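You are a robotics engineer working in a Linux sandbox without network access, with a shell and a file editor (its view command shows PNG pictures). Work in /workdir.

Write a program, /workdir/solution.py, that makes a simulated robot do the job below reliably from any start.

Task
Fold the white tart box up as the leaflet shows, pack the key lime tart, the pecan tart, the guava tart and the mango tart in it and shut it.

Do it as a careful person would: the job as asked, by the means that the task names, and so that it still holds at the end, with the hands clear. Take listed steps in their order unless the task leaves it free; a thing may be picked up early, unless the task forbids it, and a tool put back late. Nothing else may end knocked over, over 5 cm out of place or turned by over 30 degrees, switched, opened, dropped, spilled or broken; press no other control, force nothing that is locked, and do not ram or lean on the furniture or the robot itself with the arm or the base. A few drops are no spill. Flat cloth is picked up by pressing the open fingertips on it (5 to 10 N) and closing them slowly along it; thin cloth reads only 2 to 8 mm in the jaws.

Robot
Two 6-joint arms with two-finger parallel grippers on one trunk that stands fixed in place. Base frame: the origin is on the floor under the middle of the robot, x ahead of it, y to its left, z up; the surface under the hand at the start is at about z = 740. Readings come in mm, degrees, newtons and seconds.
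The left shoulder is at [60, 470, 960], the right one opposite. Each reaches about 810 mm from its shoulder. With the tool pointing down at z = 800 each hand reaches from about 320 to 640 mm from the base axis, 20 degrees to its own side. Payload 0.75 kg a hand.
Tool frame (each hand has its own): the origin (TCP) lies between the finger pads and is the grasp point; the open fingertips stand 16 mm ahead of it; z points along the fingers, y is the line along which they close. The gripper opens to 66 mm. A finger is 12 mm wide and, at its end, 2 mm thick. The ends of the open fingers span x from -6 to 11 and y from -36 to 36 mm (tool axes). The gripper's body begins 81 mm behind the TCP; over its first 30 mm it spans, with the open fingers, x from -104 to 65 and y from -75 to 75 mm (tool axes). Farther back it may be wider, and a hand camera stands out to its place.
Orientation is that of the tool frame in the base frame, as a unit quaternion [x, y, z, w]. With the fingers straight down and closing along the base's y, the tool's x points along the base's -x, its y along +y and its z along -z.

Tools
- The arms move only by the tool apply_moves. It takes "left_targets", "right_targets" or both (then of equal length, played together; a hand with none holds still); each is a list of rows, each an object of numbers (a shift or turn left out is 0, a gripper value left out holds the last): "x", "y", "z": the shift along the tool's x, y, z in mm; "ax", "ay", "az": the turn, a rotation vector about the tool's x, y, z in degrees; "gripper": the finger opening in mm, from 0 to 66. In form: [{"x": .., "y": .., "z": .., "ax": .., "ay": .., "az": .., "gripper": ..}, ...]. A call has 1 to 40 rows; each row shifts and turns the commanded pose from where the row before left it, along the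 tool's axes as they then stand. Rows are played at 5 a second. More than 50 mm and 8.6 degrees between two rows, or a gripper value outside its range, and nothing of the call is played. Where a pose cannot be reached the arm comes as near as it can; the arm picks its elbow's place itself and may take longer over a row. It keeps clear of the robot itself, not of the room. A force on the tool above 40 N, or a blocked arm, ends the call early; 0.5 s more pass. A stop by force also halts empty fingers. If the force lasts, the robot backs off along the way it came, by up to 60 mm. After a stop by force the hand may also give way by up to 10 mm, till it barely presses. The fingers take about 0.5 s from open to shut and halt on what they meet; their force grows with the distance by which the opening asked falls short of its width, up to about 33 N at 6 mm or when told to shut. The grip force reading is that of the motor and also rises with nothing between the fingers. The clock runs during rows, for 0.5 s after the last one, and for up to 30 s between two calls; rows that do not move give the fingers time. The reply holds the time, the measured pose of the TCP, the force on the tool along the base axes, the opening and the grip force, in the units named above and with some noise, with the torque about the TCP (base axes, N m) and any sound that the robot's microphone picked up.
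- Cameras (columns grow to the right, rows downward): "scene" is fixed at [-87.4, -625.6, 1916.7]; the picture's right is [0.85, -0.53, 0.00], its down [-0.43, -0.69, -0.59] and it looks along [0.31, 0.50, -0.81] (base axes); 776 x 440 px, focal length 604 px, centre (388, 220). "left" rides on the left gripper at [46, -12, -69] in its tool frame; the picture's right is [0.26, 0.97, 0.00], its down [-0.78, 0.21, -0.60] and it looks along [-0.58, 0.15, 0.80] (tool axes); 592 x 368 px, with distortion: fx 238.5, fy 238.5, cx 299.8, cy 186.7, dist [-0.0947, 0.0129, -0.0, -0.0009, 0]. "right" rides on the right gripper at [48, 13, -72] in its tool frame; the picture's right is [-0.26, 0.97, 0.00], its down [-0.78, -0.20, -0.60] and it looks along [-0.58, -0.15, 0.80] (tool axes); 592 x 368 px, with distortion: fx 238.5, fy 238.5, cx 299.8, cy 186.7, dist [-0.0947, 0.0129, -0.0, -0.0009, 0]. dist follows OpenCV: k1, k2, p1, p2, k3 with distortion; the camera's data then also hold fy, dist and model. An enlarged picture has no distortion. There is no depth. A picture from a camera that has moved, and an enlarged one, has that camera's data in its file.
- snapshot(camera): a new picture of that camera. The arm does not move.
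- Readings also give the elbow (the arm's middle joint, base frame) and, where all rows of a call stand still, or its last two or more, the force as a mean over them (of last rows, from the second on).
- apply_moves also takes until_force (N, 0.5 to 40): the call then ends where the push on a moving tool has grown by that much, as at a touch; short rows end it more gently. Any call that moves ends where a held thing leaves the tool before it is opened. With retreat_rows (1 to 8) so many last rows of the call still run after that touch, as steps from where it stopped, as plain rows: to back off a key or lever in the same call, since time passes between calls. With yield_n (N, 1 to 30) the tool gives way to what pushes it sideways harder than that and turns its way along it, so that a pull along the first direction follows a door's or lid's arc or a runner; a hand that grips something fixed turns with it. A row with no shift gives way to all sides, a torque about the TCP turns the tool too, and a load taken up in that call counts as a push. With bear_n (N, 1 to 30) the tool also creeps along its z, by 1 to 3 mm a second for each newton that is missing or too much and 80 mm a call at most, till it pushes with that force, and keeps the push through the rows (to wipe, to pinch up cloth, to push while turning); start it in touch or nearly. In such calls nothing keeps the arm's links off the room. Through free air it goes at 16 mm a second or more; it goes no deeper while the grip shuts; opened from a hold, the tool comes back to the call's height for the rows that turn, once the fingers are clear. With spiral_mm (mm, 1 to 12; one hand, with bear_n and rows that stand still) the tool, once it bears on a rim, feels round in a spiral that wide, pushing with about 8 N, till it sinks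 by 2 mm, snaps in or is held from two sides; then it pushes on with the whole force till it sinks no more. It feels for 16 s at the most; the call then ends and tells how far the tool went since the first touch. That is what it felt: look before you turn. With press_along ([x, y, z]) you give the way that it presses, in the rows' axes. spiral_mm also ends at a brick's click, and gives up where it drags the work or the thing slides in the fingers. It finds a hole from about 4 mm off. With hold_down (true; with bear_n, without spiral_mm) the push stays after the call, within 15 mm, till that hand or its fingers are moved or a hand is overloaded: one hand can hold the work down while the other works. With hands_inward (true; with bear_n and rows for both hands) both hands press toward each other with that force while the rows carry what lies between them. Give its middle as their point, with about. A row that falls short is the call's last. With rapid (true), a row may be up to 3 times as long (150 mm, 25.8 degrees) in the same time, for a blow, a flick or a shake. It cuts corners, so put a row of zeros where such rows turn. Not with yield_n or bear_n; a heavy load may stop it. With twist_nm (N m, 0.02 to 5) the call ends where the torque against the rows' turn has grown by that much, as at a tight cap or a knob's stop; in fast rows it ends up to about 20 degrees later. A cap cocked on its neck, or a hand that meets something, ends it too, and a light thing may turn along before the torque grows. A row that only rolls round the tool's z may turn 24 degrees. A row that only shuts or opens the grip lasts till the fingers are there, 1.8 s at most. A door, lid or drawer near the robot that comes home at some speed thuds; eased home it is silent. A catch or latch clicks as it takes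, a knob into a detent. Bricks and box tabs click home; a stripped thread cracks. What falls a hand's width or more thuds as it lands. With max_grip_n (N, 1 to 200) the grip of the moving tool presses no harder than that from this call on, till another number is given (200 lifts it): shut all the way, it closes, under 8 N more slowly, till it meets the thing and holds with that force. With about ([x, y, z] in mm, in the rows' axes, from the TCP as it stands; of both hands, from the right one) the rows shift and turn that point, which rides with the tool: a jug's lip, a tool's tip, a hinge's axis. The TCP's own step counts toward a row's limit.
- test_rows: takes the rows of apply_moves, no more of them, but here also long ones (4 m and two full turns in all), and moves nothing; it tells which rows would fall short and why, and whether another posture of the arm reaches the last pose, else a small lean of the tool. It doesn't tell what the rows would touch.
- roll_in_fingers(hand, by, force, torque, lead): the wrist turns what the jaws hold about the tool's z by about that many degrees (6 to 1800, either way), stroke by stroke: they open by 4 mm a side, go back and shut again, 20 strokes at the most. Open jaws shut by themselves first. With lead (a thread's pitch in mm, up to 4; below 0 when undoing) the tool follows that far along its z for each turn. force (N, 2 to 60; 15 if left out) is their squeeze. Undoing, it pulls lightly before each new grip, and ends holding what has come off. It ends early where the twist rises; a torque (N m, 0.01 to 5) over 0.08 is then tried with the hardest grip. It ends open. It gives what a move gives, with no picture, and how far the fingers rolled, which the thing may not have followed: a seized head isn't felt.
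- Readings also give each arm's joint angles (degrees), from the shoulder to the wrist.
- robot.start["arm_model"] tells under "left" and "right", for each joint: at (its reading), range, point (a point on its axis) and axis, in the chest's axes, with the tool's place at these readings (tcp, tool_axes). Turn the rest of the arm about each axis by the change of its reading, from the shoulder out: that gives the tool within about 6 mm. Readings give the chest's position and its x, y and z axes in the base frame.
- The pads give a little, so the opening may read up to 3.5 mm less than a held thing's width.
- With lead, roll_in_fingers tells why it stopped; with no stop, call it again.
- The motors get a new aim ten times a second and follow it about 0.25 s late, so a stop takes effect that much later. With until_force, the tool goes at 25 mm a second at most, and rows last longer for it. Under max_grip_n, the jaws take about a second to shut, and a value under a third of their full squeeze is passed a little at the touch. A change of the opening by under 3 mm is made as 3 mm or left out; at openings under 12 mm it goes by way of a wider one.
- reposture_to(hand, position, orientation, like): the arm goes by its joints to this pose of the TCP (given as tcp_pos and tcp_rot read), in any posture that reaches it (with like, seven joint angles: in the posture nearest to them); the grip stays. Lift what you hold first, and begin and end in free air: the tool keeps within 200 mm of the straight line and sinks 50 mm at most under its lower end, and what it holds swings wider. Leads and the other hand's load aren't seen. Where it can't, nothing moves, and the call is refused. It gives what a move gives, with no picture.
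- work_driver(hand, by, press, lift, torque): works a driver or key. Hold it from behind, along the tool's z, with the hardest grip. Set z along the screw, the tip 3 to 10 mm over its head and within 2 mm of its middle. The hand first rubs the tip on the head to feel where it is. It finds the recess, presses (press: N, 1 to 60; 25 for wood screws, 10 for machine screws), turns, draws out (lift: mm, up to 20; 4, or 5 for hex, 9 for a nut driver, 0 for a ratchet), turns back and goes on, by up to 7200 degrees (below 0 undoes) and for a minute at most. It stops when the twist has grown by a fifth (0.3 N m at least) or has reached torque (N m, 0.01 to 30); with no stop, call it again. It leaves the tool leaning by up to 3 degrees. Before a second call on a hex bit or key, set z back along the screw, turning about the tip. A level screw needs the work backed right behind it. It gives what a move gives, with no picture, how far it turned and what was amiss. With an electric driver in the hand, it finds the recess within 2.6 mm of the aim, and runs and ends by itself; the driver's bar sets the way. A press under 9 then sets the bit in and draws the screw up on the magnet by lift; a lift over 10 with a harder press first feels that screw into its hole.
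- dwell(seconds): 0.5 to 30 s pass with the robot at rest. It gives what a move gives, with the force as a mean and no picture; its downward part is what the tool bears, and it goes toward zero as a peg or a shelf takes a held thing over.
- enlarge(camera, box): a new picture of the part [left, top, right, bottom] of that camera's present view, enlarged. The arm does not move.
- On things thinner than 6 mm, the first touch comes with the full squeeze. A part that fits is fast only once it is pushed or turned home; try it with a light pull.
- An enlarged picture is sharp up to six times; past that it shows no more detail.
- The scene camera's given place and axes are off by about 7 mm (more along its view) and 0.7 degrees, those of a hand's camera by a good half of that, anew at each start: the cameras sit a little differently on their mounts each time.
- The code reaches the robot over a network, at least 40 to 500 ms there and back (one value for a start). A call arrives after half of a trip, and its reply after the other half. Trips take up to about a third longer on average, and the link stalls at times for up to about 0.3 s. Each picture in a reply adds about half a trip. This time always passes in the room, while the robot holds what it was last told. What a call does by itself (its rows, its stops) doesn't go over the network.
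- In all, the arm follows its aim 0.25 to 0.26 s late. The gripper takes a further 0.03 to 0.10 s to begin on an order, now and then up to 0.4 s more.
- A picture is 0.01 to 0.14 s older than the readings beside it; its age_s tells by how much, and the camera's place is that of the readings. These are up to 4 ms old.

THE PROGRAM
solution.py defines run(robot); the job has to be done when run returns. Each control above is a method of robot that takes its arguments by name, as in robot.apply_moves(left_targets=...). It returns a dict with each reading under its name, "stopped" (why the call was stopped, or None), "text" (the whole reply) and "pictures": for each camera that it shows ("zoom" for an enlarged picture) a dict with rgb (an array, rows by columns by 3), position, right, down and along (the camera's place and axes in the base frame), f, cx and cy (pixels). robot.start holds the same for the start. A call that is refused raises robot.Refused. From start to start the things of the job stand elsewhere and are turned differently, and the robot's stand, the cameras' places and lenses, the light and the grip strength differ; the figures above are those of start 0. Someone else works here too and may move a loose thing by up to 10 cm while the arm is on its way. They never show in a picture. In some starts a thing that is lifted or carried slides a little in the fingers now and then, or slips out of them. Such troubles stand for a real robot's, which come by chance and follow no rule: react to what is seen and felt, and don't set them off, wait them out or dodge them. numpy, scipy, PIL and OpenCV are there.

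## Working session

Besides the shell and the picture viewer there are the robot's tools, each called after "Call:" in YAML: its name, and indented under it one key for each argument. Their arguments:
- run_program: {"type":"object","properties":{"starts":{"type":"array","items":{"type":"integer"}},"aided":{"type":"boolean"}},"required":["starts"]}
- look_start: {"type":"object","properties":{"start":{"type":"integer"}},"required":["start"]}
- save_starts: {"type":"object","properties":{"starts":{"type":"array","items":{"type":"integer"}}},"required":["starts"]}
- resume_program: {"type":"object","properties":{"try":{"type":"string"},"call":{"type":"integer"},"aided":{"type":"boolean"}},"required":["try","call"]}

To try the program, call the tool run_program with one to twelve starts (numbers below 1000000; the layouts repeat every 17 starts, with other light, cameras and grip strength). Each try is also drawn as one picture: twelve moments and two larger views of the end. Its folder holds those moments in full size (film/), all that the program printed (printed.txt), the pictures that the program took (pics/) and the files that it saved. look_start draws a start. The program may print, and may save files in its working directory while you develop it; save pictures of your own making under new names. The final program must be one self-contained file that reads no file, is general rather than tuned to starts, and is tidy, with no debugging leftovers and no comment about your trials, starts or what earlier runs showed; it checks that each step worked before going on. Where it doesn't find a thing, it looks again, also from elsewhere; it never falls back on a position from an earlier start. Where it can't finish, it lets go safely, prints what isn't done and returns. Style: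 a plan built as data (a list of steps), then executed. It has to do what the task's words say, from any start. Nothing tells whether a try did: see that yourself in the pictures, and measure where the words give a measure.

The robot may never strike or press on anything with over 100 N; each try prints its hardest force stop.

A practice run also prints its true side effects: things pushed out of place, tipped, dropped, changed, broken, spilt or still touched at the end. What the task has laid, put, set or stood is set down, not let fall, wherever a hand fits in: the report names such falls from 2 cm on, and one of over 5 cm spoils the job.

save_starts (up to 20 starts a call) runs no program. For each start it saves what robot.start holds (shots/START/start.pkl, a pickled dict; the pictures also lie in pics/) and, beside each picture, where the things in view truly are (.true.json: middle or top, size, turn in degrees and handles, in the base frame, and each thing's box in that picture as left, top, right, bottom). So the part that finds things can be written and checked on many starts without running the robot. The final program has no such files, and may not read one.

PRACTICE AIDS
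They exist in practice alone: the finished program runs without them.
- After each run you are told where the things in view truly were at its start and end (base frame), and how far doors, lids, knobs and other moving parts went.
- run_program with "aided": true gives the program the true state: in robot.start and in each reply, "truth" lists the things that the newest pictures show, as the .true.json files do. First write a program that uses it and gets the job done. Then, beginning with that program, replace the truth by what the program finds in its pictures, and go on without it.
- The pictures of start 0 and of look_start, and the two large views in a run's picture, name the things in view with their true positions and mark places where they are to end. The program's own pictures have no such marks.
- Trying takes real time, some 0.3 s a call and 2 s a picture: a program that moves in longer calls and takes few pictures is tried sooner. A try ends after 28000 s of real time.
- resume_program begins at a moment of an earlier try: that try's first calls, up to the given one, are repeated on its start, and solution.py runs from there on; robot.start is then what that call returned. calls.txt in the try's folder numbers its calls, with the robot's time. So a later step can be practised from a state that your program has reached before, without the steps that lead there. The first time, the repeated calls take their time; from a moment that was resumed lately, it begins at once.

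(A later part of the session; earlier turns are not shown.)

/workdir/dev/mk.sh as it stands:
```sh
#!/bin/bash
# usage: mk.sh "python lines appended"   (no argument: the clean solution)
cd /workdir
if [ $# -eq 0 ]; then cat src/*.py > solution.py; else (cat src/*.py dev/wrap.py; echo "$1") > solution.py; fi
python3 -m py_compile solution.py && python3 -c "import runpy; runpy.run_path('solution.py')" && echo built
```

```bash
cd /workdir; cat src/c_scripts.py
```

```text
# ---------------------------------------------------------------- scripts, in the box's axes (z from the table)

Travel = namedtuple('Travel', 'side aim')  # through free air, round everything
Look = namedtuple('Look', 'side')  # is the box still where it was?
Move = namedtuple('Move', 'aims options')
Grip = namedtuple('Grip', 'side width rows squeeze', defaults=(4, None))
Wait = namedtuple('Wait', 'seconds')

MIDDLE = (3, 0, 0)  # of the shut fingertips, in the tool's axes


def move(side, aims, **options):
    return Move({side: aims}, options)


def both(left, right, **options):
    return Move({'left': left, 'right': right}, options)


def touch(point, R, where=MIDDLE, grip=None, push=(0, 0, 0)):
    """The aim that puts a place on the fingertips at a point."""
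    return Aim(np.array(point, float) - R @ where, R, grip, np.array(push, float))


def carried(aim, R, origin):
    return Aim(R @ aim.tip + origin, R @ aim.R, aim.grip, R @ aim.push)


def aims_of(script):
    """Each (side, aim) of a script, with the opening that the fingers then have."""
    widths, out = dict.fromkeys(SIDES, 66), []
    for part in script:
        if isinstance(part, Grip):
            widths[part.side] = part.width
        for side, aims in ({part.side: [part.aim]} if isinstance(part, Travel) else getattr(part, 'aims', {})).items():
            for aim in aims:
                widths[side] = widths[side] if aim.grip is None else aim.grip
                out.append((side, aim._replace(grip=widths[side])))
    return out


def hold(side, point, R, force, width=0, above=65, where=None):
    """Fingertips that keep the card from sliding: the script that sets them down and the one that lifts them."""
    if where is None:
        where = min([(-3, 0, 0), (9, 0, 0)], key=lambda corner: (R @ corner)[2]) if width else MIDDLE

    def at(height, push=0):
        return touch(point + height * Z, R, where, width, -push * Z)
    down = [Travel(side, at(above)),
            Look(side),
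            move(side, [at(11)], free=True),
            move(side, [at(0), at(0, force)], step=5)]
    return down, [move(side, [at(0), at(above)], free=True)]


def one_finger(out, sideways, finger, along):
    """Aims for one open fingertip at a flat edge: so far out, so high, and rolled, yawed and leaning like a scoop."""
    corners = np.array([(-3, 33 * finger, 0), (9, 33 * finger, 0.)])

    def aim(far, high, roll, yaw, scoop, push=(0, 0)):
        R = (rot(np.cross(sideways, out), yaw) @ rot(np.cross(Z, out), scoop) @ rot(np.cross(Z, sideways), roll)
             @ frame(-Z, finger * out))
        c = corners @ R.T
        tip = out * (far - (c @ out).min()) + sideways * (along - (c @ sideways).mean()) + Z * (high - c[:, 2].min())
        return Aim(tip, R, 66, out * push[0] + Z * push[1])
    return aim


def get_under(side, finger, edge):
    """Presses a fingertip against a flat edge and rocks it, so that the edge climbs on to it."""
    land = [finger(edge + 8, 0, -2, 10, 5), finger(edge + 8, 0, -2, 10, 5, (0, -3))]
    press = [finger(edge, 0, -2, 10, 5, (-force, -3)) for force in (0, 4, 8, 11)]
    rock = [finger(edge - far, 0, 25, yaw, scoop, (-11, -3))
            for far, yaw, scoop in ((0, 10, 5), (0.5, 2, 8), (0.5, -3, 12), (0.5, -6, 16))]
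    return [Travel(side, finger(edge + 10, 70, -2, 10, 5)),
            Look(side),
            move(side, [finger(edge + 10, 10, -2, 10, 5)], free=True),
            move(side, land + press, step=3),
            move(side, rock, spin=3)]


def raise_side(box, s):
    """The right hand holds the base; the left gets under a side and bends it well past upright, for it springs back."""
    ahead = 1 if abs(wrap(box['yaw'])) < 90 else -1
    far = s * ahead > 0
    finger = one_finger(s * X, s * Y, s * ahead, 45 if far else -45)
    down, up = hold('right', np.array([-20 * s, -30 * ahead, CARD]), leaning(0, 35 * ahead, -ahead * X), 20, 66, 75)

    def arc(angle, force=4):
        along, across, steep = np.array(cs(angle)), np.array(cs(angle - 90)), np.array(cs(74))
        overlap = np.interp(angle, (10, 40, 74), (6, 7, 13))
        x, z = (SIDE_X, CARD / 2) + CARD / 2 * across + 52.8 * along - overlap * (steep if angle < 74 else along)
        roll = 25 if far else np.interp(angle, (40, 110), (25, -15))
        return finger(x, max(z, 0), roll, -6, 16, -force * (across if angle > 74 else np.array(cs(-16))))
    leave = [finger(x, z, 25 if far else -5, -6, 16) for x, z in ((100, 42), (112, 50), (115, 80))]
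    return [*down,
            *get_under('left', finger, 144.2),
            move('left', [arc(10, 8), arc(15, 7), arc(20, 6), arc(30, 5)], step=3),
            move('left', [arc(angle) for angle in range(40, 141, 10)] + [arc(150, 6), arc(160, 12)], step=6),
            Wait(5),
            move('left', [arc(angle, 1) for angle in (140, 130, 120, 110)] + leave, step=8),
            *up]


def fold_ear(box, s, end):
    """The right hand holds the blank down; the left pinches an ear and twists it well past square."""
    c, n = cs(np.clip(box['side', s], 80, 90))
    up, inward = np.array([s * c, 0, n]), np.array([-s * n, 0, c])
    hinge = np.array([s * SIDE_X, 76.4 if end > 0 else -80, CARD / 2])
    lean, first = 12 if (s, end) == (1, -1) else 0, box['ear', s, end] + 10
    held = np.array([60 if (s, end) == (-1, -1) else -35, -175, CARD])
    down, lift = hold('right', held, leaning(0, 35, Y), 10, above=40)

    def aim(angle, height=33, grip=None):
        along = end * Y * cs(angle)[0] + inward * cs(angle)[1]
        R = frame(along * cs(lean)[1] - up * cs(lean)[0], np.cross(s * along, up))
        return Aim(hinge + up * height + along * (43 - 3 * s), R, grip)
    return [*down,
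            Travel('left', aim(first, 85, 56)),
            Look('left'),
            move('left', [aim(first)], free=True),
            Grip('left', 0, squeeze=15),
            move('left', [aim(angle) for angle in np.linspace(first, 153, 28)], spin=7),
            Wait(4),
            move('left', [aim(angle) for angle in np.linspace(153, 90, 11)], spin=7),
            Grip('left', 20, 3),
            move('left', [aim(90, 85)], free=True),
            *lift]


def upright(y, z, lean, width, finger=0, push=(0, 0)):
    """An aim in the box's middle plane, closing along it; finger 1 is the one nearer the lid."""
    return touch((0, y, z), leaning(0, lean, Y), (3, finger * width / 2, 0), width, (0, *push))


def pin_base():
    return hold('left', np.array([0, 25, CARD + 1]), leaning(0, -28, Y), 22, above=80)


def raise_front():
    """The left hand holds the base; the right gets under the end of the front and stands it up."""
    finger, (down, up) = one_finger(-Y, X, -1, 0), pin_base()

    def arc(angle):
        c, n = cs(angle)
        return finger(-FRONT_Y + 80 * c + 2 * n, 80 * n, 0, 0, 42)
    leave = [finger(200, z, 0, 0, 42) for z in (60, 80)]
    return [*down,
            *get_under('right', finger, 192.7),
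            move('right', [finger(191, 0, 25, -6, 28, (-4, -2)), finger(188, 0, 20, -6, 40, (-2, -1))], spin=3),
            move('right', [finger(178, 1, 10, 0, 42), finger(168, 8, 0, 0, 42)], step=4),
            move('right', [arc(angle) for angle in range(15, 96, 10)], step=8),
            Wait(2),
            move('right', [arc(angle) for angle in (85, 70, 55, 45)] + leave, step=12),
            *up]


LATCH_PULL = 70  # how far the box is drawn along while its inner wall is tucked in


def roll_front(box):
    """One finger rolls the inner wall over the other, which backs the front wall; then both squeeze them together."""
    down, up = pin_base()

    def arc(angle):
        c, n = cs(angle)
        return upright(FRONT_Y - 88 * c - 2 * n, 88 * n, 42, 66, 1)

    def over(angle):
        c, n = cs(angle)
        y, z = FRONT_Y + 6.9 * min(angle / 110, 1) + 36 * n - 2 * c, 54.5 + 36 * c + 2 * n
        lean = np.interp(angle, (0, 45, 90, 120, 150), (42, 35, 30, 20, 12))
        width = min(66, (y - np.interp(angle, (45, 90), (-105, -86))) / cs(lean)[0])
        return upright(y, z, lean, width, 1, (4 * max(c, 0.5), -3 * n))

    def pinch(z, lean, width, force=0):
        return upright(-80 - LATCH_PULL, z, lean, width, 0, (0, -force))
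    if box['rim'] + box['inner'] < 50:
        start = [upright(-178, 78, 42, 66, 1), upright(-165, 62, 42, 66, 1)]
        rise, first = [arc(angle) for angle in (50, 60, 70, 80)] + [over(0)], 15
    else:
        start = [over(75)._replace(tip=over(75).tip + shift) for shift in ((0, -70, 45), (0, -50, 0))]
        rise, first = [over(75)], 90
    make_way = [up[0].aims['left'][0]] + [touch((0, y, z), leaning(0, -28, Y)) for y, z in ((30, 25), (70, 115))]
    tuck = [upright(y - pull * LATCH_PULL, z, lean, width, 1, (0, -3)) for y, z, lean, width, pull in
            ((-53, 21, 10, 33, 0), (-56, 17, 6, 30, 1 / 3), (-57, 15, 0, 30, 2 / 3), (-57, 15, -10, 35, 1))]
    return [*down,
            Travel('right', start[0]),
            move('right', start[1:], free=True),
            move('right', rise, step=8),
            move('right', [over(angle) for angle in [*range(first, 91, 15), *range(100, 141, 10)]], step=5, spin=3),
            move('left', make_way),
            move('right', tuck, step=8, spin=3, squeeze=200),
            move('right', [pinch(18, -10, 0, 3)] * 6 + [pinch(18, 0, 0, 3)], spin=3),
            move('right', [pinch(18, 0, 0, 3)] * 3 + [pinch(z, 0, 0, 12) for z in (12, 3, 3)], step=3, squeeze=10),
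            move('right', [pinch(5, 0, 0)] + [pinch(5, 0, 30)] * 3 + [pinch(85, 0, 30)], free=True)]


def click_tabs():
    """A light pinch slides down the double wall and takes the tabs into their slots."""
    def at(z, width, force=0):
        return upright(-79.5, z, 0, width, 0, (0, -force))
    return [Travel('right', at(85, 36)),
            Look('right'),
            move('right', [at(34, 36)], free=True),
            Grip('right', 0, 6, 10),
            move('right', [at(34, 0, 8), at(34, 0, 8), at(24, 0, 12), at(14, 0, 12)], step=3),
            move('right', [at(14, 0)] * 2 + [at(14, 30)] * 3 + [at(85, 30)], free=True)]


def press_rim():
    """Both fingertips press on the top of the front wall."""
    def at(z, force=0):
        return touch((0, -78, z), leaning(0, 0, -X), grip=66, push=-force * Z)
    return [Travel('right', at(105)),
            Look('right'),
            move('right', [at(80)], free=True),
            move('right', [at(57)], step=4),
            move('right', [at(57, force) for force in (8, 8, 14, 14, 18, 18)]),
            Wait(2),
            move('right', [at(57), at(90)], step=8, free=True)]


def raise_back():
    """The right hand tips the box by its front wall; the left gets under the lid and pushes it up past upright."""
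    pivot, pinch = np.array([0, FRONT_Y - CARD / 2, 0]), upright(-80, 32, 0, 0)

    def tipped(tilt, force):
        Q = rot(X, tilt)
        return Aim(pivot + Q @ (pinch.tip - pivot), Q @ pinch.R, None, -force * Z)

    def arc(angle, radius, lean, tilt=0):
        c, n = cs(angle)
        point = np.array([0, BACK_Y + radius * c + 4 * n, CARD / 2 + radius * n - 4 * c])
        return touch(pivot + rot(X, tilt) @ (point - pivot), leaning(0, -lean, Y), grip=0)
    shares = np.linspace(0, 1, 16)[1:]
    rise = [arc(*pose) for pose in ((50, 189, 70), (65, 190, 65), (80, 191, 60), (90, 192, 55), (103, 192, 50))]
    leave = [arc(*pose) for pose in ((80, 191, 60), (65, 195, 65), (50, 200, 70), (40, 210, 70), (36, 280, 70))]
    return [Travel('left', arc(-9, 290, 80, 30)),
            Travel('right', upright(-80, 85, 0, 40)),
            Look('right'),
            move('right', [upright(-80, 32, 0, 40)], free=True),
            Grip('right', 0, 5, 200),
            move('right', [tipped(0, 8)] + [tipped(tilt, 3) for tilt in (0, 10, 20, 30)], spin=3),
            move('left', [arc(-9, 265, 80, 30), arc(-7, 182, 80, 30)], free=True),
            both([arc(40 * k - 5, 182 + 6 * k, 80 - 5 * k, 30 * (1 - k)) for k in shares],
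                 [tipped(30 * (1 - k), 3 + 7 * k) for k in shares], step=40, spin=8),
            move('left', rise, step=10),
            Wait(4),
            move('left', leave, step=15),
            move('right', [pinch]),
            Grip('right', 40),
            move('right', [upright(-80, 85, 0, 40)], free=True)]


def chain(angles, far, out=0):
    """With back wall, lid and flap at these angles: a point so far along the last and out from it, and its slope."""
    point, slope = np.array([BACK_Y, CARD / 2]), 0
    for angle, length in zip(angles, (WALL, LID)[:len(angles) - 1] + (far,)):
        slope += angle
        point = point + length * np.array(cs(slope))
    return np.r_[0, point + out * np.array(cs(slope - 90))], slope


def lid_axes(box, ahead=0):
    """The middle of the lid's hinge, the way along the lid and the way its inside faces."""
    hinge, slope = chain((box['back'] + ahead, box['lid']), 0)
    return hinge, np.r_[0, cs(slope)], np.r_[0, cs(slope + 90)]


def hold_floor(y):
    return hold('right', np.array([0, y, CARD]), leaning(0, 20, -X), 20, 66, 80)


def twist_wing(box, s):
    """The left hand pinches a wing from the lid's end and twists it in."""
    (hinge, along, inside), (down, up), first = lid_axes(box), hold_floor(25), box['wing', s]

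    def aim(angle, far=114, grip=None):
        out = s * X * cs(angle)[0] + inside * cs(angle)[1]
        return touch(hinge + WING_X * s * X + far * along + 30 * out, frame(-along, np.cross(out, along)), grip=grip)
    return [*down,
            Travel('left', aim(first, 185, 60)),
            Look('left'),
            move('left', [aim(first)], free=True),
            Grip('left', 0, 4, 200),
            move('left', [aim(angle) for angle in np.linspace(first, 108, 19)], spin=7),
            Wait(2),
            move('left', [aim(angle) for angle in np.linspace(108, 70, 8)], spin=7),
            Grip('left', 24, 3),
            move('left', [aim(70, 215)], free=True),
            *up]


def crease_wing(box, s):
    """One finger lifts the lid against its spring; the other, outside the wing, squeezes the wing almost flat on it."""
    down, up = hold_floor(25)

    def aim(width, angle, inset=27, far=113, back=0, push=0, lifted=21):
        (hinge, along, inside), (c, n) = lid_axes(box, lifted), cs(angle)
        across, inward = s * X * c + inside * n, inside * c - s * X * n
        R = frame(inward * cs(20)[1] - along * cs(20)[0], np.cross(s * inward, along))
        point = hinge + (WING_X - inset) * s * X - CARD / 2 * inside + far * along + across * width / 2 - back * inward
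        return touch(point, R, (9 if s > 0 else -3, 0, 0), width, -push * s * X)
    squeeze = [aim(58, 39, push=1), aim(49, 48, push=2), aim(42, 59, push=3), aim(35, 70, push=3),
               aim(27, 78, 31, push=3)]
    return [*down,
            Travel('left', aim(66, 27, far=215, back=70, lifted=10)),
            Look('left'),
            move('left', [aim(66, 27, back=70, lifted=10)], free=True),
            move('left', [aim(66, 27, lifted=10), aim(66, 33)], step=10, squeeze=200),
            move('left', squeeze, spin=3, step=4),
            Grip('left', 13, 25),
            Grip('left', 60),
            move('left', [aim(66, 60, 20, lifted=12), aim(66, 60, 20, 215, lifted=12)], spin=7, free=True),
            *up]


def bend_flap(box):
    """The left hand pinches the flap and bends it only just past square: what springs back later holds the lid shut."""
    back, first, (down, up) = box['back'], box['flap'], hold_floor(0)

    def aim(wall, angle, far=27, grip=None):
        point, slope = chain((wall, box['lid'], angle), far)
        return touch(point, frame(np.r_[0, cs(slope + 180)], np.r_[0, cs(slope - 90)]), grip=grip)
    bend = [aim(back + (30 - back) * k, first + (98 - first) * k) for k in np.linspace(0, 1, 16)]
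    ease = [aim(30 + (back - 30) * k, 98 - 43 * k) for k in np.linspace(0, 1, 8)]
    return [*down,
            Travel('left', aim(back, first, 90, 66)),
            Look('left'),
            move('left', bend[:1], free=True),
            Grip('left', 0, 4, 200),
            move('left', bend, spin=7),
            Wait(2),
            move('left', ease, spin=7),
            Grip('left', 50),
            move('left', [aim(back, 55, 90)], free=True),
            *up]


def backstop(y, z, force=0):
    """Shut fingertips behind the back wall."""
    return touch((0, y, z), leaning(0, -45, Y), grip=0, push=-force * Y)


def on_flap(ajar, angle, width, lean, far=26, out=2, force=4):
    """The outer finger on the flap; the other then lies over the lid."""
    return touch(chain((89, 91 - ajar, angle), far, out)[0], leaning(0, lean, Y), (3, -width / 2, 0), width, force * Y)


def on_lid(ajar, width, lean, out=2):
    return touch(chain((89, 91 - ajar), 128, out)[0], leaning(0, lean, Y), (3, width / 2, 0), width)


def swing_lid(box):
    """A right finger holds the front wall while the left hand swings the lid over; then the right takes the flap."""
    down = hold('right', np.array([0, -68, 54]), leaning(0, 55, Y), 15, above=42, where=(3, -2, 0))[0]
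    back, lid, rim = box['back'], box['lid'], down[-1].aims['right'][0]

    def behind(wall, angle, far, lean):
        return touch(chain((wall, angle), far, 4)[0], leaning(0, -lean, Y), grip=0)
    swing = [behind(max(back, wall), max(lid, angle), far, lean) for wall, angle, far, lean in (
        (back, lid + 3, 85, 75), (60, 12, 87, 70), (75, 14, 88, 65), (90, 18, 90, 55),
        (90, 30, 92, 50), (90, 42, 94, 45), (90, 54, 95, 42), (90, 65, 96, 40))]
    round_flap = [rim, Aim(np.array([0, -78, 63]), rim.R), Aim(np.array([0, -140, 75]), rim.R),
                  Aim(np.array([0, -140, 135]), leaning(0, 35, Y), 50), on_flap(25, 57, 50, 25, out=22, force=0)]
    return [*down,
            Travel('left', behind(back - 12, lid, 240, 75)),
            move('left', [behind(back - 12, lid, 85, 75)], free=True),
            move('left', swing, step=10),
            Wait(3),
            move('right', round_flap, free=True),
            move('right', [on_flap(25, 57, 50, 25, force=0), on_flap(23, 66, 45, 25, force=0)], step=4),
            move('left', [Aim(swing[-1].tip + 25 * Z, swing[-1].R), backstop(115, 100), backstop(100, 42)], free=True)]


def shut_lid(box):
    """The left hand backs the box; the right bends the flap in and guides it down behind the front wall."""
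    ajar = 180 - box['back'] - box['lid']
    guide = [(23, 80, 41, 27), (23, 92, 38, 29), (23, 103, 35, 31), (21, 110, 35, 32),
             (17, 110, 35, 34), (13, 107, 35, 35), (10, 104, 35, 25, 19), (7, 100, 35, 15, 12)]
    if ajar > 30:
        start = swing_lid(box)
    else:
        ajar, flap = max(ajar, 10), box['flap']
        start = [Travel('left', backstop(125, 90)),
                 Travel('right', on_flap(ajar + 5, flap, 45, 30, out=30, force=0)),
                 Look('right'),
                 move('left', [backstop(100, 42)], free=True),
                 move('right', [on_flap(ajar, flap, 40, 30, out=8, force=0)], free=True)]
        guide = [(ajar, 105, 35, 33)] + [pose for pose in guide[3:] if pose[0] <= ajar]
    return [*start,
            move('left', [backstop(85, 42)], step=5),
            both([backstop(85, 42, 3)], [on_flap(*pose) for pose in guide], step=4),
            both([backstop(85, 42)], [on_lid(6, 50, 5), on_lid(5, 66, 0)], step=5),
            move('right', [on_lid(0, 66, 0)], step=4),
            Wait(4),
            both([backstop(130, 50)], [on_lid(0, 66, 0, 40)], step=8, free=True),
            both([backstop(300, 110)], [Aim(np.array([0, -150, 170]), leaning(0, 0, Y))], free=True)]


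def grasp_side(box, s, closing):
    """The left hand's pinch on a standing side, near the card's centre of weight: (above it, on it)."""
    c, n = cs(np.clip(box['side', s] + 2, 80, 90))
    up, foot = np.array([s * c, 0, n]), np.array([s * SIDE_X, 30, CARD / 2])
    return [Aim(foot + up * height, frame(-up, closing * X), grip) for height, grip in ((90, 50), (32, None))]


def push_box(far):
    """Both fingertips push the shut box along, low on its front wall."""
    def at(y, z):
        return touch((0, y, z), leaning(0, 30, -X), grip=66)
    return [Travel('right', at(-108, 75)),
            Look('right'),
            move('right', [at(-102, 20)], free=True),
            move('right', [at(far - 88, 20), at(far - 105, 22)], step=8),
            move('right', [at(far - 125, 80)], free=True)]
```

```bash
cd /workdir; cat dev/wrap.py; ls runs/081_start7002 runs/081_start7002/pics | head -50; cat runs/081_start7002/printed.txt
```

```text
# ================================================================ development wrapper (not part of the solution)
import resource, os, pickle, glob, time, json, traceback
np.set_printoptions(precision=1, suppress=True, linewidth=190)
CFG = dict(stop=None, resume=None, help=False, patch=None)
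class D: T = {}; n = 0; t = 0; states = {}; log = None; views = []; step = ''; job = None; k = 0
def short(k): return k if isinstance(k, str) else k[0] + ''.join('+' if v > 0 else '-' for v in k[1:])
def fmt(st): return ' '.join(f'{short(k)}={v:.1f}' for k, v in st.items() if isinstance(v, (int, float, np.floating)) and v)
TRUE = {'front': 'front wall', 'rim': 'wall top', 'inner': 'inner wall', 'back': 'back wall', 'lid': 'lid', 'flap': 'lid flap'}
for s_, n_ in ((1, 'right'), (-1, 'left')):
    TRUE.update({('side', s_): n_ + ' side', ('ear', s_, 1): n_ + ' back ear', ('ear', s_, -1): n_ + ' front ear', ('wing', s_): n_ + ' lid wing'})
def log(*a):
    print(f'#{D.n} t={D.t:.0f}', *a, file=D.log, flush=True)
def take(r):
    D.t = r.get('time') or D.t
    for t in r.get('truth') or []: D.T[t['name'].replace('white tart box ', '')] = dict(t, n=D.n)
def true_box(age=3):
    T = {k: t for k, t in D.T.items() if t['n'] >= D.n - age}
    st = {k: T[n]['now'] for k, n in TRUE.items() if n in T and 'now' in T[n]}
    t = T.get('inside') or T.get('white tart box')
    if t: p = t.get('top') or t['centre']; st.update(x=p[0], y=p[1], yaw=t['yaw'])
    N = {k: v for k, v in {'front wall': (0, -83.2), 'right side': (91.4, -1.7), 'left side': (-91.4, -1.7), 'back wall': (0, 79.8)}.items() if k in T}
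    if len(N) >= 2:
        A = np.array(list(N.values())); P = np.array([T[k]['pivot'][:2] for k in N]); a, b = A - A.mean(0), P - P.mean(0)
        yaw = np.degrees(np.arctan2((a[:, 0] * b[:, 1] - a[:, 1] * b[:, 0]).sum(), (a * b).sum())); o = P.mean(0) - rot(Z, yaw)[:2, :2] @ A.mean(0)
        st.update(x=o[0], y=o[1], yaw=yaw)
    return st
def errs(st):
    t = true_box()
    return 'err ' + ' '.join(f'{short(k)}={wrap(st[k] - v):+.1f}' for k, v in t.items() if k in POSE or abs(st[k] - v) > 2.5) if t else ''
_call = Rig.call
def call(self, name, **kw):
    try: r = _call(self, name, **kw)
    except Trouble as e: log('REFUSED', name, e); raise
    D.n += 1; take(r)
    if name == 'apply_moves':
        extra = [l for l in r['text'].split('\n') if l and not l.startswith(('left_', 'right_', 'time', 'chest', 'left joints', 'right joints', 'stops so'))]
        if extra: log('TEXT', extra)
    return r
Rig.call = call
_go = Rig.go
def go(self, aims, *a, **kw):
    _go(self, aims, *a, **kw)
    if not D.job.box: return
    R, o = placed(D.job.box); out = ''
    for h in aims:
        arm = self.arms[h]; p = arm.tip(arm.q_read)[0]; out += f' {h[0].upper()} {(p - o) @ R} e={(p - arm.tip()[0]) @ R} w={arm.width}'
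    t = true_box(0)
    log('   go' + out, '|', ' '.join(f'{short(k)}={v:.0f}' for k, v in t.items() if k in POSE or abs(v - D.job.box[k]) > 4))
Rig.go = go
_view = Rig.view
def view(self, camera, *a):
    v = _view(self, camera, *a); j = D.job
    pickle.dump(dict(rgb=v.rgb.astype(np.uint8), v={k: x for k, x in v.__dict__.items() if k not in ('rgb', 'maps')}, box=j.box, tin=j.tin, leaflet=j.leaflet, true=true_box(0), step=D.step,
                     T={k: t for k, t in D.T.items() if t['n'] == D.n}), open(f'view{D.n:04d}.pkl', 'wb'))
    return v
Rig.view = view
_fit_box = Job.fit_box
def fit_box(self, views, spread, creases):
    t = time.process_time(); f = _fit_box(self, views, spread, creases)
    log(f'  fit({spread}) {f.share:.2f}/{f.count}', fmt({k: f.state[k] for k in (*POSE, *creases)}), [f'{n}/{s:.2f}' for n, s in (support(f, BOX.beyond(c)) for c in creases)], errs(f.state), f'{time.process_time() - t:.1f}s')
    return f
Job.fit_box = fit_box
_look = Job.look
def look(self, *a, **kw):
    try: f = _look(self, *a, **kw)
    except Trouble:
        if not CFG['help']: raise
        f = None
    t = true_box()
    if CFG['help'] and t:
        bad = {k: v for k, v in t.items() if abs(wrap(self.box[k] - v)) > (5 if k in POSE else 7) or f is None}
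        if bad: log('HELP', fmt(bad)); self.box = {**self.box, **bad}
    return f
Job.look = look
_refine = refine
def refine(thing, views, state, doubts, *a):
    f = _refine(thing, views, state, doubts, *a)
    if thing is not TART and (thing is not BOX or len(views) == 1):
        name = 'box' if thing is BOX else 'tin' if thing is TIN else 'leaflet'; t = D.T.get('small baking tin')
        log(f'  refine {name} {views[0].side} {f.share:.2f}/{f.count}', pose_of(f.state), 'moved', pose_of(f.state) - pose_of(state), errs(f.state) if thing is BOX else (t['centre'][:2], t['yaw']) if thing is TIN and t else '')
    return f
_find_tarts = find_tarts
def find_tarts(*a):
    ts = _find_tarts(*a); T = {k: t for k, t in D.T.items() if k.endswith(' tart')}
    def near(t):
        if not T: return ''
        k = min(T, key=lambda k: np.linalg.norm(spot(t) - T[k]['centre'][:2])); return f"{'' if k == str(t['flavour']) + ' tart' else 'IS ' + k}{spot(t) - T[k]['centre'][:2]}"
    log('  tarts', [f"{t['flavour']} {near(t)}" for t in ts]); return ts
_calibrate = calibrate
def calibrate(arms, sightings):
    m = _calibrate(arms, sightings); log(f'  calibrate miss', (m * 10).round().astype(int), errs(sightings[-1][0])); return m
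_carry, _drag = Job.carry, Job.drag
def carry(self, goal, st): log('CARRY', pose_of(self.box), '->', goal); _carry(self, goal, st)
def drag(self, goal): log('DRAG', pose_of(self.box), '->', goal); _drag(self, goal)
Job.carry, Job.drag = carry, drag
def keep():
    j = D.job
    sight = [(st, [(dict(m.view.__dict__, maps={}, rgb=None, open=None), *m[1:]) for m in ms]) for st, ms in j.sightings]
    D.states[D.n] = pickle.dumps((D.k, D.step, {h: a.__dict__ for h, a in j.arms.items()}, {k: v for k, v in j.__dict__.items() if k not in ('robot', 'arms', 'sightings', 'troubled')}, sight, D.T, getattr(D, 'far', 0)))
    pickle.dump(D.states, open('states.pkl', 'wb'))
_attempt = attempt
def attempt(job, step):
    log(f'STEP {D.k} {step.name}'); D.step = step.name; keep()
    try: ok = _attempt(job, step)
    except (Trouble, ValueError) as e: log('RAISED', repr(e)); traceback.print_exc(file=D.log) if isinstance(e, ValueError) else 0; raise
    log('  ->', 'ok' if ok else 'FAILED', job.troubled or '')
    if 'calibrate' in step.name: [log('  errors', h, a.errors) for h, a in job.arms.items()]
    return ok
def restore(job, name, n):
    st = pickle.load(open(glob.glob(f'/workdir/runs/{name}*/states.pkl')[0], 'rb')); D.states = {k: v for k, v in st.items() if k <= n}
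    D.k, _, arms, fields, sight, D.T, D.far = pickle.loads(st[n]); D.n = n; job.__dict__.update(fields)
    for h in SIDES: job.arms[h] = Arm.__new__(Arm); job.arms[h].__dict__.update(arms[h])
    def mk(d): v = View.__new__(View); v.__dict__.update(d); return v
    job.sightings = [(s, [Match(mk(m[0]), *m[1:]) for m in ms]) for s, ms in sight]
def run(robot):
    D.log = open('log.txt', 'w')
    if isinstance(CFG['resume'], list):
        def off(name, n, stop):
            arms = pickle.loads(pickle.load(open(glob.glob(f'/workdir/runs/{name}*/states.pkl')[0], 'rb'))[n])[2]
            return sum(np.linalg.norm(arms[h]['p_read'] - robot.start[h + '_tcp_pos']) for h in SIDES)
        best = min(CFG['resume'], key=lambda c: off(*c)); CFG.update(resume=best[:2], stop=best[2]); log('RESUME', best, off(*best))
    if CFG['resume']:
        job = Job.__new__(Job); job.robot, job.arms, job.troubled, job.clicks, job.lost, job.poses_tried = robot, {}, None, 0, False, {h: [] for h in SIDES}; restore(job, *CFG['resume'])
    else: job = Job(robot)
    D.job = job; take(robot.start); t0 = time.time()
    try:
        if CFG['patch']: return CFG['patch'](job)
        while True:
            if D.k == len(SURVEY): D.far = 1 if abs(wrap(job.box['yaw'])) < 90 else -1
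            steps = SURVEY + plan(getattr(D, 'far', 1)) + TIDYING
            if D.k >= min(len(steps), CFG['stop'] or 99): break
            if not achieve(job, steps[D.k]):
                print('GAVE UP at', D.k, steps[D.k].name); log('GAVE UP')
                if D.k < len(steps) - 2: D.k = len(steps) - 3
            D.k += 1
    except Exception:
        traceback.print_exc(file=D.log); print(traceback.format_exc()[-400:])
    finally:
        keep(); log('END', D.k); print(f'ended at step {D.k}, call {D.n}, {D.t:.0f}s, real {time.time() - t0:.0f}s, cpu {time.process_time():.0f}s, {resource.getrusage(0).ru_maxrss // 1024} MB')
runs/081_start7002:
calls.txt
film
film.png
pics
printed.txt
solution.py

runs/081_start7002/pics:
000_left.json
000_left.png
000_right.json
000_right.png
000_scene.json
000_scene.png
001_scene.json
001_scene.png
002_scene.json
002_scene.png
006_left.json
006_left.png
009_left.json
009_left.png
012_left.json
012_left.png
014_left.json
014_left.png
017_left.json
017_left.png
022_right.json
022_right.png
025_right.json
025_right.png
027_right.json
027_right.png
030_right.json
030_right.png
032_right.json
032_right.png
035_left.json
035_left.png
037_left.json
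037_left.png
042_right.json
042_right.png
045_right.json
045_right.png
057_right.json
057_right.png
061_left.json
roll the inner wall over: no hold to carry the box by
roll the inner wall over: no hold to carry the box by
put the tin back: the box is in the way
put the tin back: the box is in the way
put the tin back: the box is in the way
put the tin back: the box is in the way
put the tin back: the box is in the way
Not done: roll the inner wall over; click the tabs in; press the front wall home; raise the back wall; fold a wing in; fold a wing in; crease a wing; crease a wing; fold the flap in; pack the key lime tart; pack the pecan tart; pack the guava tart; pack the mango tart; shut the lid; put the tin back
```

```bash
cd /workdir; dev/mk.sh "CFG.update(stop=17)"
```

```text
built
```

Call:
run_program:
  starts: [7002]
  aided: true

```text
start 7002: the program ran to its end; ended at 802 s after 311 calls; force stops 0; side effects: tb sheet was pushed out of place; picture: runs/083_start7002/film.png
truly, at the start (base frame, mm): white tart box middle [333.0, 292.0, 741.0], turned -155.0 degrees; key lime tart middle [408.0, -203.0, 754.0], turned 126.0 degrees; white tart box inside top [333.0, 290.0, 743.0], turned -155.0 degrees; pecan tart middle [360.0, -136.0, 754.0], turned 151.0 degrees; guava tart middle [342.0, -251.0, 754.0], turned 176.0 degrees; mango tart middle [294.0, -184.0, 754.0], turned -159.0 degrees; small baking tin middle [351.0, -193.0, 744.0], turned 126.0 degrees; white tart box right back ear middle [270.0, 145.0, 741.0], turned to 0.0 degrees (shut 90.0, open 0.0); white tart box right lid wing middle [325.0, 52.0, 741.0], turned to 0.0 degrees (shut 90.0, open 0.0); white tart box back wall middle [378.0, 194.0, 741.0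], turned to -0.0 degrees (shut 90.0, open 0.0); white tart box lid middle [421.0, 100.0, 741.0], turned to 0.0 degrees (shut 90.0, open 0.0); white tart box lid flap middle [462.0, 11.0, 741.0], turned to 0.0 degrees (shut 90.0, open 0.0); white tart box right side middle [225.0, 243.0, 741.0], turned to 0.0 degrees (shut 90.0, open 0.0); white tart box left lid wing middle [520.0, 142.0, 741.0], turned to 0.0 degrees (shut 90.0, open 0.0); white tart box left back ear middle [485.0, 244.0, 741.0], turned to 0.0 degrees (shut 90.0, open 0.0); white tart box left side middle [440.0, 341.0, 741.0], turned to 0.0 degrees (shut 90.0, open 0.0)
truly, at the end (base frame, mm): white tart box middle [320.0, 73.0, 742.0], turned -8.0 degrees; white tart box inside top [320.0, 75.0, 743.0], turned -8.0 degrees; guava tart middle [444.0, -339.0, 754.0], turned 143.0 degrees; mango tart middle [423.0, -268.0, 754.0], turned 172.0 degrees; white tart box wall top middle [309.0, -5.0, 795.0], turned to 80.5 degrees (shut 90.0, open 0.0); white tart box front wall middle [309.0, -8.0, 768.0], turned to 89.5 degrees (shut 90.0, open 0.0); white tart box inner wall middle [310.0, -1.0, 770.0], turned to 98.6 degrees (shut 90.0, open 0.0); white tart box right back ear middle [393.0, 142.0, 768.0], turned to 89.2 degrees (shut 90.0, open 0.0); white tart box left back ear middle [270.0, 160.0, 768.0], turned to 88.6 degrees (shut 90.0, open 0.0); white tart box left front ear middle [248.0, 4.0, 768.0], turned to 89.6 degrees (shut 90.0, open 0.0); white tart box back wall middle [335.0, 180.0, 742.0], turned to -0.0 degrees (shut 90.0, open 0.0); white tart box right side middle [411.0, 60.0, 768.0], turned to 90.3 degrees (shut 90.0, open 0.0); white tart box left side middle [230.0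, 86.0, 768.0], turned to 90.2 degrees (shut 90.0, open 0.0); white tart box lid middle [350.0, 282.0, 741.0], turned to 0.0 degrees (shut 90.0, open 0.0); white tart box right lid wing middle [457.0, 270.0, 742.0], turned to 0.3 degrees (shut 90.0, open 0.0); white tart box left lid wing middle [244.0, 301.0, 742.0], turned to 0.2 degrees (shut 90.0, open 0.0)
truly, parts that move: white tart box right back ear turns from 90 (shut) to 0 (open) degrees: 0 at the start, -73.4 to 154 on the way, 89.2 at the end; white tart box right lid wing turns from 90 (shut) to 0 (open) degrees: 0 at the start, 0 to 0.3 on the way, 0.3 at the end; white tart box back wall turns from 90 (shut) to 0 (open) degrees: -0 at the start, -1.4 to 0.2 on the way, -0 at the end; white tart box lid turns from 90 (shut) to 0 (open) degrees: 0 at the start, -0.3 to 0.2 on the way, 0 at the end; white tart box lid flap turns from 90 (shut) to 0 (open) degrees: 0 at the start, 0 to 0 on the way, 0 at the end; white tart box right side turns from 90 (shut) to 0 (open) degrees: 0 at the start, 0 to 160.2 on the way, 90.3 at the end; white tart box left lid wing turns from 90 (shut) to 0 (open) degrees: 0 at the start, 0 to 0.2 on the way, 0.2 at the end; white tart box left back ear turns from 90 (shut) to 0 (open) degrees: 0 at the start, -73.9 to 153.1 on the way, 88.6 at the end
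ended at step 17, call 311, 800s, real 904s, cpu 85s, 247 MB
```

```bash
cd /workdir; grep -n -E "STEP|CARRY|DRAG|fit\(|refine|->|tarts" runs/083_start7002/log.txt | cut -c1-220
```

```text
1:#0 t=0 STEP 0 find the leaflet
2:#1 t=0   refine leaflet None 0.91/126 [532.9 337.1  17.4] moved [20.9 -6.9 -0.6] 
3:#1 t=0   -> ok 
4:#1 t=0 STEP 1 find the blank
5:#2 t=0   refine box None 0.88/213 [ 330.7  297.9 -154.9] moved [2.7 1.9 1.1] err x=-3.0 y=+7.4 yaw=+0.5
6:#2 t=0   -> ok 
7:#2 t=0 STEP 2 calibrate the arms
10:#5 t=14   refine box left 0.93/62 [ 313.2  287.  -150.5] moved [12.5 -0.8  4.3] err x=-20.5 y=-3.4 yaw=+4.8
13:#7 t=20   refine box left 0.97/145 [ 327.6  296.2 -150.1] moved [2.4 3.9 0.9] err x=-6.1 y=+5.7 yaw=+5.2
16:#9 t=26   refine box left 1.00/102 [ 341.6  301.4 -153.6] moved [ 2.9 -6.3 -0.3] err x=+7.9 y=+11.0 yaw=+1.8
19:#11 t=30   refine box left 0.94/115 [ 342.4  296.9 -153.5] moved [ 1.3 -2.3  0.5] err x=+8.6 y=+6.4 yaw=+1.8
22:#13 t=38   refine box left 0.96/100 [ 341.5  297.8 -153.9] moved [ 0.7 -0.1 -0.1] err x=+7.8 y=+7.3 yaw=+1.5
26:#16 t=51   refine box right 0.96/190 [ 335.5  289.3 -156.2] moved [4.8 1.4 1.8] err x=+1.8 y=-1.2 yaw=-0.8
29:#18 t=57   refine box right 0.97/197 [ 344.9  292.2 -155.7] moved [-1.2 -0.8 -0.6] err x=+11.2 y=+1.7 yaw=-0.4
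32:#20 t=62   refine box right 0.94/135 [ 335.6  289.8 -155.1] moved [ 0.4 -1.   0.3] err x=+1.8 y=-0.7 yaw=+0.3
35:#22 t=69   refine box right 0.98/128 [ 335.4  288.9 -155.4] moved [ 0.  -1.3 -0. ] err x=+1.7 y=-1.6 yaw=-0.0
38:#24 t=74   refine box right 0.95/122 [ 336.2  291.  -155.4] moved [ 0.5  0.  -0.1] err x=+2.5 y=+0.5 yaw=-0.1
40:#24 t=74   refine box left 1.00/75 [ 335.3  289.4 -155.7] moved [-0.4 -1.2 -0.3] err x=+1.6 y=-1.0 yaw=-0.3
41:#24 t=74   refine box left 0.97/145 [ 336.   290.8 -155.3] moved [ 0.3  0.2 -0. ] err x=+2.2 y=+0.3 yaw=+0.0
42:#24 t=74   refine box left 1.00/102 [ 335.9  290.2 -155.3] moved [ 0.2 -0.4  0. ] err x=+2.2 y=-0.2 yaw=+0.1
43:#24 t=74   refine box left 0.94/115 [ 337.   289.9 -154.8] moved [ 1.3 -0.7  0.5] err x=+3.2 y=-0.5 yaw=+0.6
44:#24 t=74   refine box left 0.96/100 [ 336.3  290.7 -155.3] moved [ 0.6  0.1 -0. ] err x=+2.6 y=+0.3 yaw=+0.0
45:#24 t=74   refine box right 0.96/187 [ 335.8  290.8 -155.3] moved [0.1 0.2 0. ] err x=+2.1 y=+0.4 yaw=+0.1
46:#24 t=74   refine box right 0.98/198 [ 335.8  290.4 -155.3] moved [ 0.1 -0.3  0. ] err x=+2.1 y=-0.1 yaw=+0.1
47:#24 t=74   refine box right 0.94/135 [ 335.6  290.2 -155.2] moved [-0.1 -0.5  0.1] err x=+1.9 y=-0.3 yaw=+0.2
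48:#24 t=74   refine box right 0.98/128 [ 335.3  290.3 -155.3] moved [-0.3 -0.3  0. ] err x=+1.6 y=-0.1 yaw=+0.1
49:#24 t=74   refine box right 0.95/122 [ 336.3  290.8 -155.3] moved [ 0.7  0.1 -0. ] err x=+2.6 y=+0.3 yaw=+0.0
51:#24 t=74   -> ok 
54:#24 t=74 STEP 3 measure the leaflet
57:#28 t=84   refine leaflet left 0.75/133 [540.8 330.3  17. ] moved [ 2.8  3.2 -0.3] 
58:#28 t=84   -> ok 
59:#28 t=84 STEP 4 move the tin out of the way
62:#31 t=94   refine tin right 0.97/74 [ 354.9 -193.1   35.8] moved [ 0.9  0.9 -0.2] ([351.0, -193.0], 126.0)
64:#33 t=102   refine tin right 0.97/29 [ 354.9 -193.5   35.7] moved [-0.1 -0.4 -0.1] ([351.0, -193.0], 126.0)
74:#43 t=120   refine tin right 0.93/50 [ 488.4 -294.5    1.6] moved [-1.6 -0.5  1.6] ([483.0, -295.0], 92.0)
75:#43 t=120   -> ok 
76:#43 t=120 STEP 5 put the blank within reach
77:#43 t=120 DRAG [ 335.7  290.6 -155.3] -> [316. 131.]
80:#46 t=131   refine box left 0.98/50 [ 335.5  291.5 -155.1] moved [-0.2  0.9  0.2] err x=+1.8 y=+1.0 yaw=+0.3
88:#55 t=147   fit(44) 0.98/324 x=328.0 y=203.1 yaw=-155.1 [] err x=+2.3 y=+1.4 yaw=+0.1 0.5s
89:#55 t=147 DRAG [ 328.   203.1 -155.1] -> [316. 131.]
92:#58 t=158   refine box left 1.00/52 [ 327.6  203.1 -155. ] moved [-0.4  0.   0.1] err x=+1.9 y=+1.4 yaw=+0.2
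100:#67 t=173   fit(44) 0.98/302 x=322.1 y=145.0 yaw=-155.6 [] err x=+2.4 y=+1.5 yaw=-0.2 0.5s
101:#67 t=173   -> ok 
102:#67 t=173 STEP 6 calibrate the arms there
105:#70 t=183   refine box left 0.97/114 [ 318.3  139.8 -153.9] moved [ 6.3  4.8 -2.4] err x=-1.4 y=-3.7 yaw=+1.4
108:#72 t=189   refine box left 0.97/143 [ 321.6  144.  -155.6] moved [-0.2 -0.3 -0.1] err x=+1.9 y=+0.6 yaw=-0.3
111:#74 t=196   refine box left 0.98/95 [ 321.2  142.8 -155.5] moved [-0.5 -1.2  0.1] err x=+1.5 y=-0.7 yaw=-0.2
114:#76 t=200   refine box left 0.99/98 [ 322.1  142.5 -155.5] moved [-0.1 -1.4  0.2] err x=+2.4 y=-1.0 yaw=-0.1
117:#78 t=206   refine box left 0.98/135 [ 322.5  143.4 -155.6] moved [ 0.3 -0.3  0.1] err x=+2.8 y=-0.0 yaw=-0.2
121:#82 t=225   refine box right 0.99/78 [ 322.9  144.  -155.6] moved [0.7 0.2 0.1] err x=+3.2 y=+0.6 yaw=-0.2
124:#84 t=232   refine box right 0.96/154 [ 322.4  144.  -155.7] moved [-0.1  0.1 -0. ] err x=+2.6 y=+0.5 yaw=-0.3
127:#86 t=242   refine box right 0.97/121 [ 322.2  143.9 -155.7] moved [-0.8 -0.2 -0.1] err x=+2.5 y=+0.4 yaw=-0.3
130:#88 t=246   refine box right 0.98/112 [ 323.4  143.9 -155.4] moved [ 0.5 -0.   0.1] err x=+3.7 y=+0.5 yaw=-0.0
133:#90 t=253   refine box right 0.98/118 [ 324.2  143.8 -155.5] moved [ 1.5 -0.   0. ] err x=+4.5 y=+0.4 yaw=-0.1
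135:#90 t=253   refine box left 0.97/113 [ 323.4  144.3 -155.6] moved [ 0.7  0.4 -0.1] err x=+3.7 y=+0.8 yaw=-0.2
136:#90 t=253   refine box left 0.97/143 [ 322.7  143.7 -155.6] moved [-0.  -0.2 -0. ] err x=+3.0 y=+0.2 yaw=-0.2
137:#90 t=253   refine box left 0.98/95 [ 322.1  143.  -155.4] moved [-0.6 -0.9  0.1] err x=+2.4 y=-0.5 yaw=-0.1
138:#90 t=253   refine box left 0.99/98 [ 322.6  142.7 -155.3] moved [-0.2 -1.1  0.2] err x=+2.9 y=-0.7 yaw=+0.0
139:#90 t=253   refine box left 0.98/135 [ 322.8  143.6 -155.5] moved [ 0.1 -0.2  0. ] err x=+3.1 y=+0.1 yaw=-0.1
140:#90 t=253   refine box right 0.99/78 [ 323.5  144.  -155.4] moved [0.8 0.1 0.1] err x=+3.8 y=+0.5 yaw=-0.0
141:#90 t=253   refine box right 0.96/154 [ 322.6  143.8 -155.5] moved [-0.2 -0.1 -0. ] err x=+2.9 y=+0.3 yaw=-0.2
142:#90 t=253   refine box right 0.96/121 [ 322.   143.9 -155.7] moved [-0.7  0.1 -0.2] err x=+2.3 y=+0.4 yaw=-0.3
143:#90 t=253   refine box right 0.98/112 [ 323.2  143.9 -155.4] moved [0.5 0.1 0.1] err x=+3.5 y=+0.5 yaw=-0.0
144:#90 t=253   refine box right 0.98/118 [ 324.2  143.8 -155.5] moved [ 1.4 -0.   0. ] err x=+4.4 y=+0.4 yaw=-0.1
146:#90 t=253   -> ok 
149:#90 t=253 STEP 7 raise a side
151:#92 t=267   refine box right 0.98/85 [ 322.2  144.3 -155.8] moved [-0.6  0.5 -0.2] err x=+2.5 y=+0.9 yaw=-0.4
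155:#96 t=275   refine box left 0.98/127 [ 323.4  144.1 -155.4] moved [0.7 0.2 0.1] err x=+3.7 y=+0.6 yaw=-0.1
165:#108 t=309   fit(44) 0.94/363 x=320.6 y=144.9 yaw=-155.0 side-=92.5 ear-+=-39.0 ear--=-39.0 ['150/0.88', '57/0.90', '29/0.71'] err x=+3.1 y=+0.5 yaw=-0.0 0.5s
166:#108 t=309   -> ok 
167:#108 t=309 STEP 8 turn the lid to the left
168:#108 t=309 CARRY [ 320.6  144.9 -155. ] -> [342. 127.   0.]
171:#111 t=327   refine box left 0.92/110 [ 320.8  144.  -154.8] moved [ 0.2 -1.   0.2] err x=+3.4 y=-0.5 yaw=+0.1
180:#120 t=351   -> ok 
181:#120 t=351 STEP 9 raise a side
184:#123 t=363   refine box right 0.93/111 [338.9 128.6  -0.4] moved [-3.1  1.6 -0.4] err ear--=+26.0 x=+2.1 y=-2.1 yaw=-0.4
188:#127 t=372   refine box left 0.97/96 [340.8 129.7  -0.1] moved [-1.2  2.7 -0.1] err ear--=+26.0 x=+4.0 y=-1.0 yaw=-0.1
198:#139 t=406   fit(44) 0.91/382 x=338.5 y=130.4 yaw=0.3 side+=92.4 ear++=-38.4 ear+-=-41.1 ['166/0.92', '51/0.89', '47/0.87'] err ear--=+26.0 x=+3.0 y=-0.6 yaw=+0.1 0.6s
199:#139 t=406   -> ok 
200:#139 t=406 STEP 10 fold an ear in
201:#139 t=406 CARRY [338.5 130.4   0.3] -> [358.   82.   -9.7]
204:#142 t=417   refine box left 0.93/98 [338.5 129.9   0.4] moved [ 0.  -0.5  0.2] err ear--=+26.0 x=+3.1 y=-1.1 yaw=+0.3
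214:#153 t=439   fit(44) 0.86/359 x=356.4 y=82.6 yaw=-10.0 [] err ear--=+24.6 x=+3.1 y=-0.4 yaw=-0.0 0.5s
217:#157 t=443   fit(44) 0.90/377 x=356.0 y=82.2 yaw=-10.0 ear-+=-44.0 ['0/0.00'] err side-=-3.4 ear-+=-4.2 ear--=+22.5 x=+2.7 y=-0.7 yaw=+0.0 1.4s
219:#159 t=450   refine box right 0.90/121 [357.1  82.2 -10.1] moved [ 1.1 -0.  -0.1] err side-=-3.4 ear--=+22.5 x=+3.8 y=-0.7 yaw=-0.1
223:#163 t=460   refine box left 0.76/53 [357.5  83.4  -9.7] moved [1.4 1.2 0.3] err side-=-3.4 ear--=+22.5 x=+4.2 y=-0.5 yaw=+0.3
233:#175 t=488   fit(44) 0.94/368 x=355.3 y=84.5 yaw=-8.9 ear-+=88.1 ['20/0.61'] err ear--=+22.5 x=+3.8 y=-0.7 yaw=+0.2 0.5s
234:#175 t=488   -> ok 
235:#175 t=488 STEP 11 fold an ear in
236:#175 t=488 CARRY [355.3  84.5  -8.9] -> [388.  132.    3.7]
239:#178 t=501   refine box left 0.60/125 [354.8  85.7  -9.2] moved [-0.5  1.3 -0.3] err ear--=+22.5 x=+3.3 y=+0.6 yaw=-0.0
248:#188 t=517   fit(44) 0.92/379 x=386.7 y=131.0 yaw=3.1 [] err side-=-3.1 ear--=+21.2 x=+3.3 y=-0.9 yaw=-0.1 0.5s
251:#192 t=520   fit(44) 0.95/397 x=386.8 y=131.0 yaw=3.1 ear--=-64.4 ['23/0.96'] err side-=-2.9 x=+3.4 y=-1.0 yaw=-0.1 1.4s
254:#195 t=530   refine box right 0.83/101 [387.8 131.1   3. ] moved [ 1.1  0.2 -0.1] err side-=-2.9 x=+4.4 y=-0.8 yaw=-0.2
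258:#199 t=539   refine box left 0.86/77 [386.5 131.9   3.1] moved [-0.2  1.  -0. ] err side-=-2.9 x=+3.1 y=-0.5 yaw=-0.1
268:#212 t=572   fit(44) 0.94/415 x=383.9 y=130.0 yaw=4.3 ear--=90.8 ['15/0.79'] err ear--=+2.7 x=+3.7 y=-1.2 yaw=+0.1 0.5s
269:#212 t=572   -> ok 
270:#212 t=572 STEP 12 fold an ear in
273:#216 t=576   fit(44) 0.94/411 x=383.8 y=130.3 yaw=4.2 ear++=-38.4 ['31/1.00'] err ear--=+3.1 x=+3.7 y=-0.9 yaw=+0.1 0.5s
275:#218 t=580   refine box right 0.80/113 [384.4 130.    4.1] moved [ 0.5 -0.3 -0.1] err ear--=+3.1 x=+4.3 y=-1.2 yaw=-0.0
279:#222 t=589   refine box left 0.74/139 [384.1 131.1   3.9] moved [ 0.2  0.9 -0.3] err ear--=+3.1 x=+3.9 y=-0.0 yaw=-0.2
289:#234 t=616   fit(44) 0.92/342 x=383.2 y=130.3 yaw=4.5 ear++=88.9 ['20/0.80'] err x=+3.7 y=-0.7 yaw=+0.1 0.5s
290:#234 t=616   -> ok 
291:#234 t=616 STEP 13 fold an ear in
292:#234 t=616 CARRY [383.2 130.3   4.5] -> [338. 146.  -9.]
295:#237 t=628   refine box left 0.93/89 [382.6 129.2   4.6] moved [-0.7 -1.2  0.1] err x=+3.2 y=-1.8 yaw=+0.1
306:#249 t=650   fit(44) 0.93/374 x=338.3 y=146.4 yaw=-9.3 [] err side-=-3.2 x=+3.3 y=-0.5 yaw=+0.0 0.5s
309:#253 t=653   fit(44) 0.94/380 x=338.2 y=146.4 yaw=-9.3 ear+-=-41.3 ['46/0.96'] err side-=-3.3 x=+3.2 y=-0.5 yaw=+0.0 0.5s
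312:#256 t=665   refine box right 0.71/69 [338.9 145.5  -9.1] moved [ 0.6 -0.9  0.2] err side-=-3.3 x=+3.9 y=-1.4 yaw=+0.2
316:#260 t=676   refine box left 0.76/70 [338.  145.7  -8.9] moved [-0.2 -0.7  0.4] err side-=-3.3 x=+2.7 y=-1.5 yaw=+0.3
326:#272 t=707   fit(44) 0.90/328 x=337.0 y=148.1 yaw=-8.6 ear+-=88.3 ['19/0.95'] err side-=-2.9 x=+3.2 y=-0.3 yaw=+0.2 0.5s
327:#272 t=707   -> ok 
328:#272 t=707 STEP 14 raise the front wall
330:#274 t=710   refine box left 0.74/48 [337.6 147.5  -8.9] moved [ 0.6 -0.5 -0.3] err side-=-2.9 x=+3.9 y=-0.9 yaw=-0.1
334:#278 t=720   refine box right 1.00/54 [336.9 147.4  -8.6] moved [-0.1 -0.7  0. ] err side-=-2.9 x=+3.1 y=-0.8 yaw=+0.1
345:#291 t=753   fit(44) 0.91/313 x=337.8 y=148.5 yaw=-8.6 front=49.0 ['71/1.00'] err side-=-2.9 x=+3.6 y=+0.0 yaw=+0.1 0.5s
346:#291 t=753   -> ok 
347:#291 t=753 STEP 15 roll the inner wall over
349:#293 t=757   refine box left 0.84/41 [338.1 147.4  -9.2] moved [ 0.2 -1.1 -0.6] err side-=-2.9 x=+3.8 y=-1.1 yaw=-0.6
369:#311 t=800   fit(44) 0.88/253 x=324.5 y=75.7 yaw=-8.0 front=89.4 ['64/0.91'] err side-=-11.8 x=+3.7 y=+1.0 yaw=+0.2 0.5s
370:#311 t=800   -> ok 
371:#311 t=800 STEP 16 click the tabs in
372:#311 t=800   -> ok 
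```

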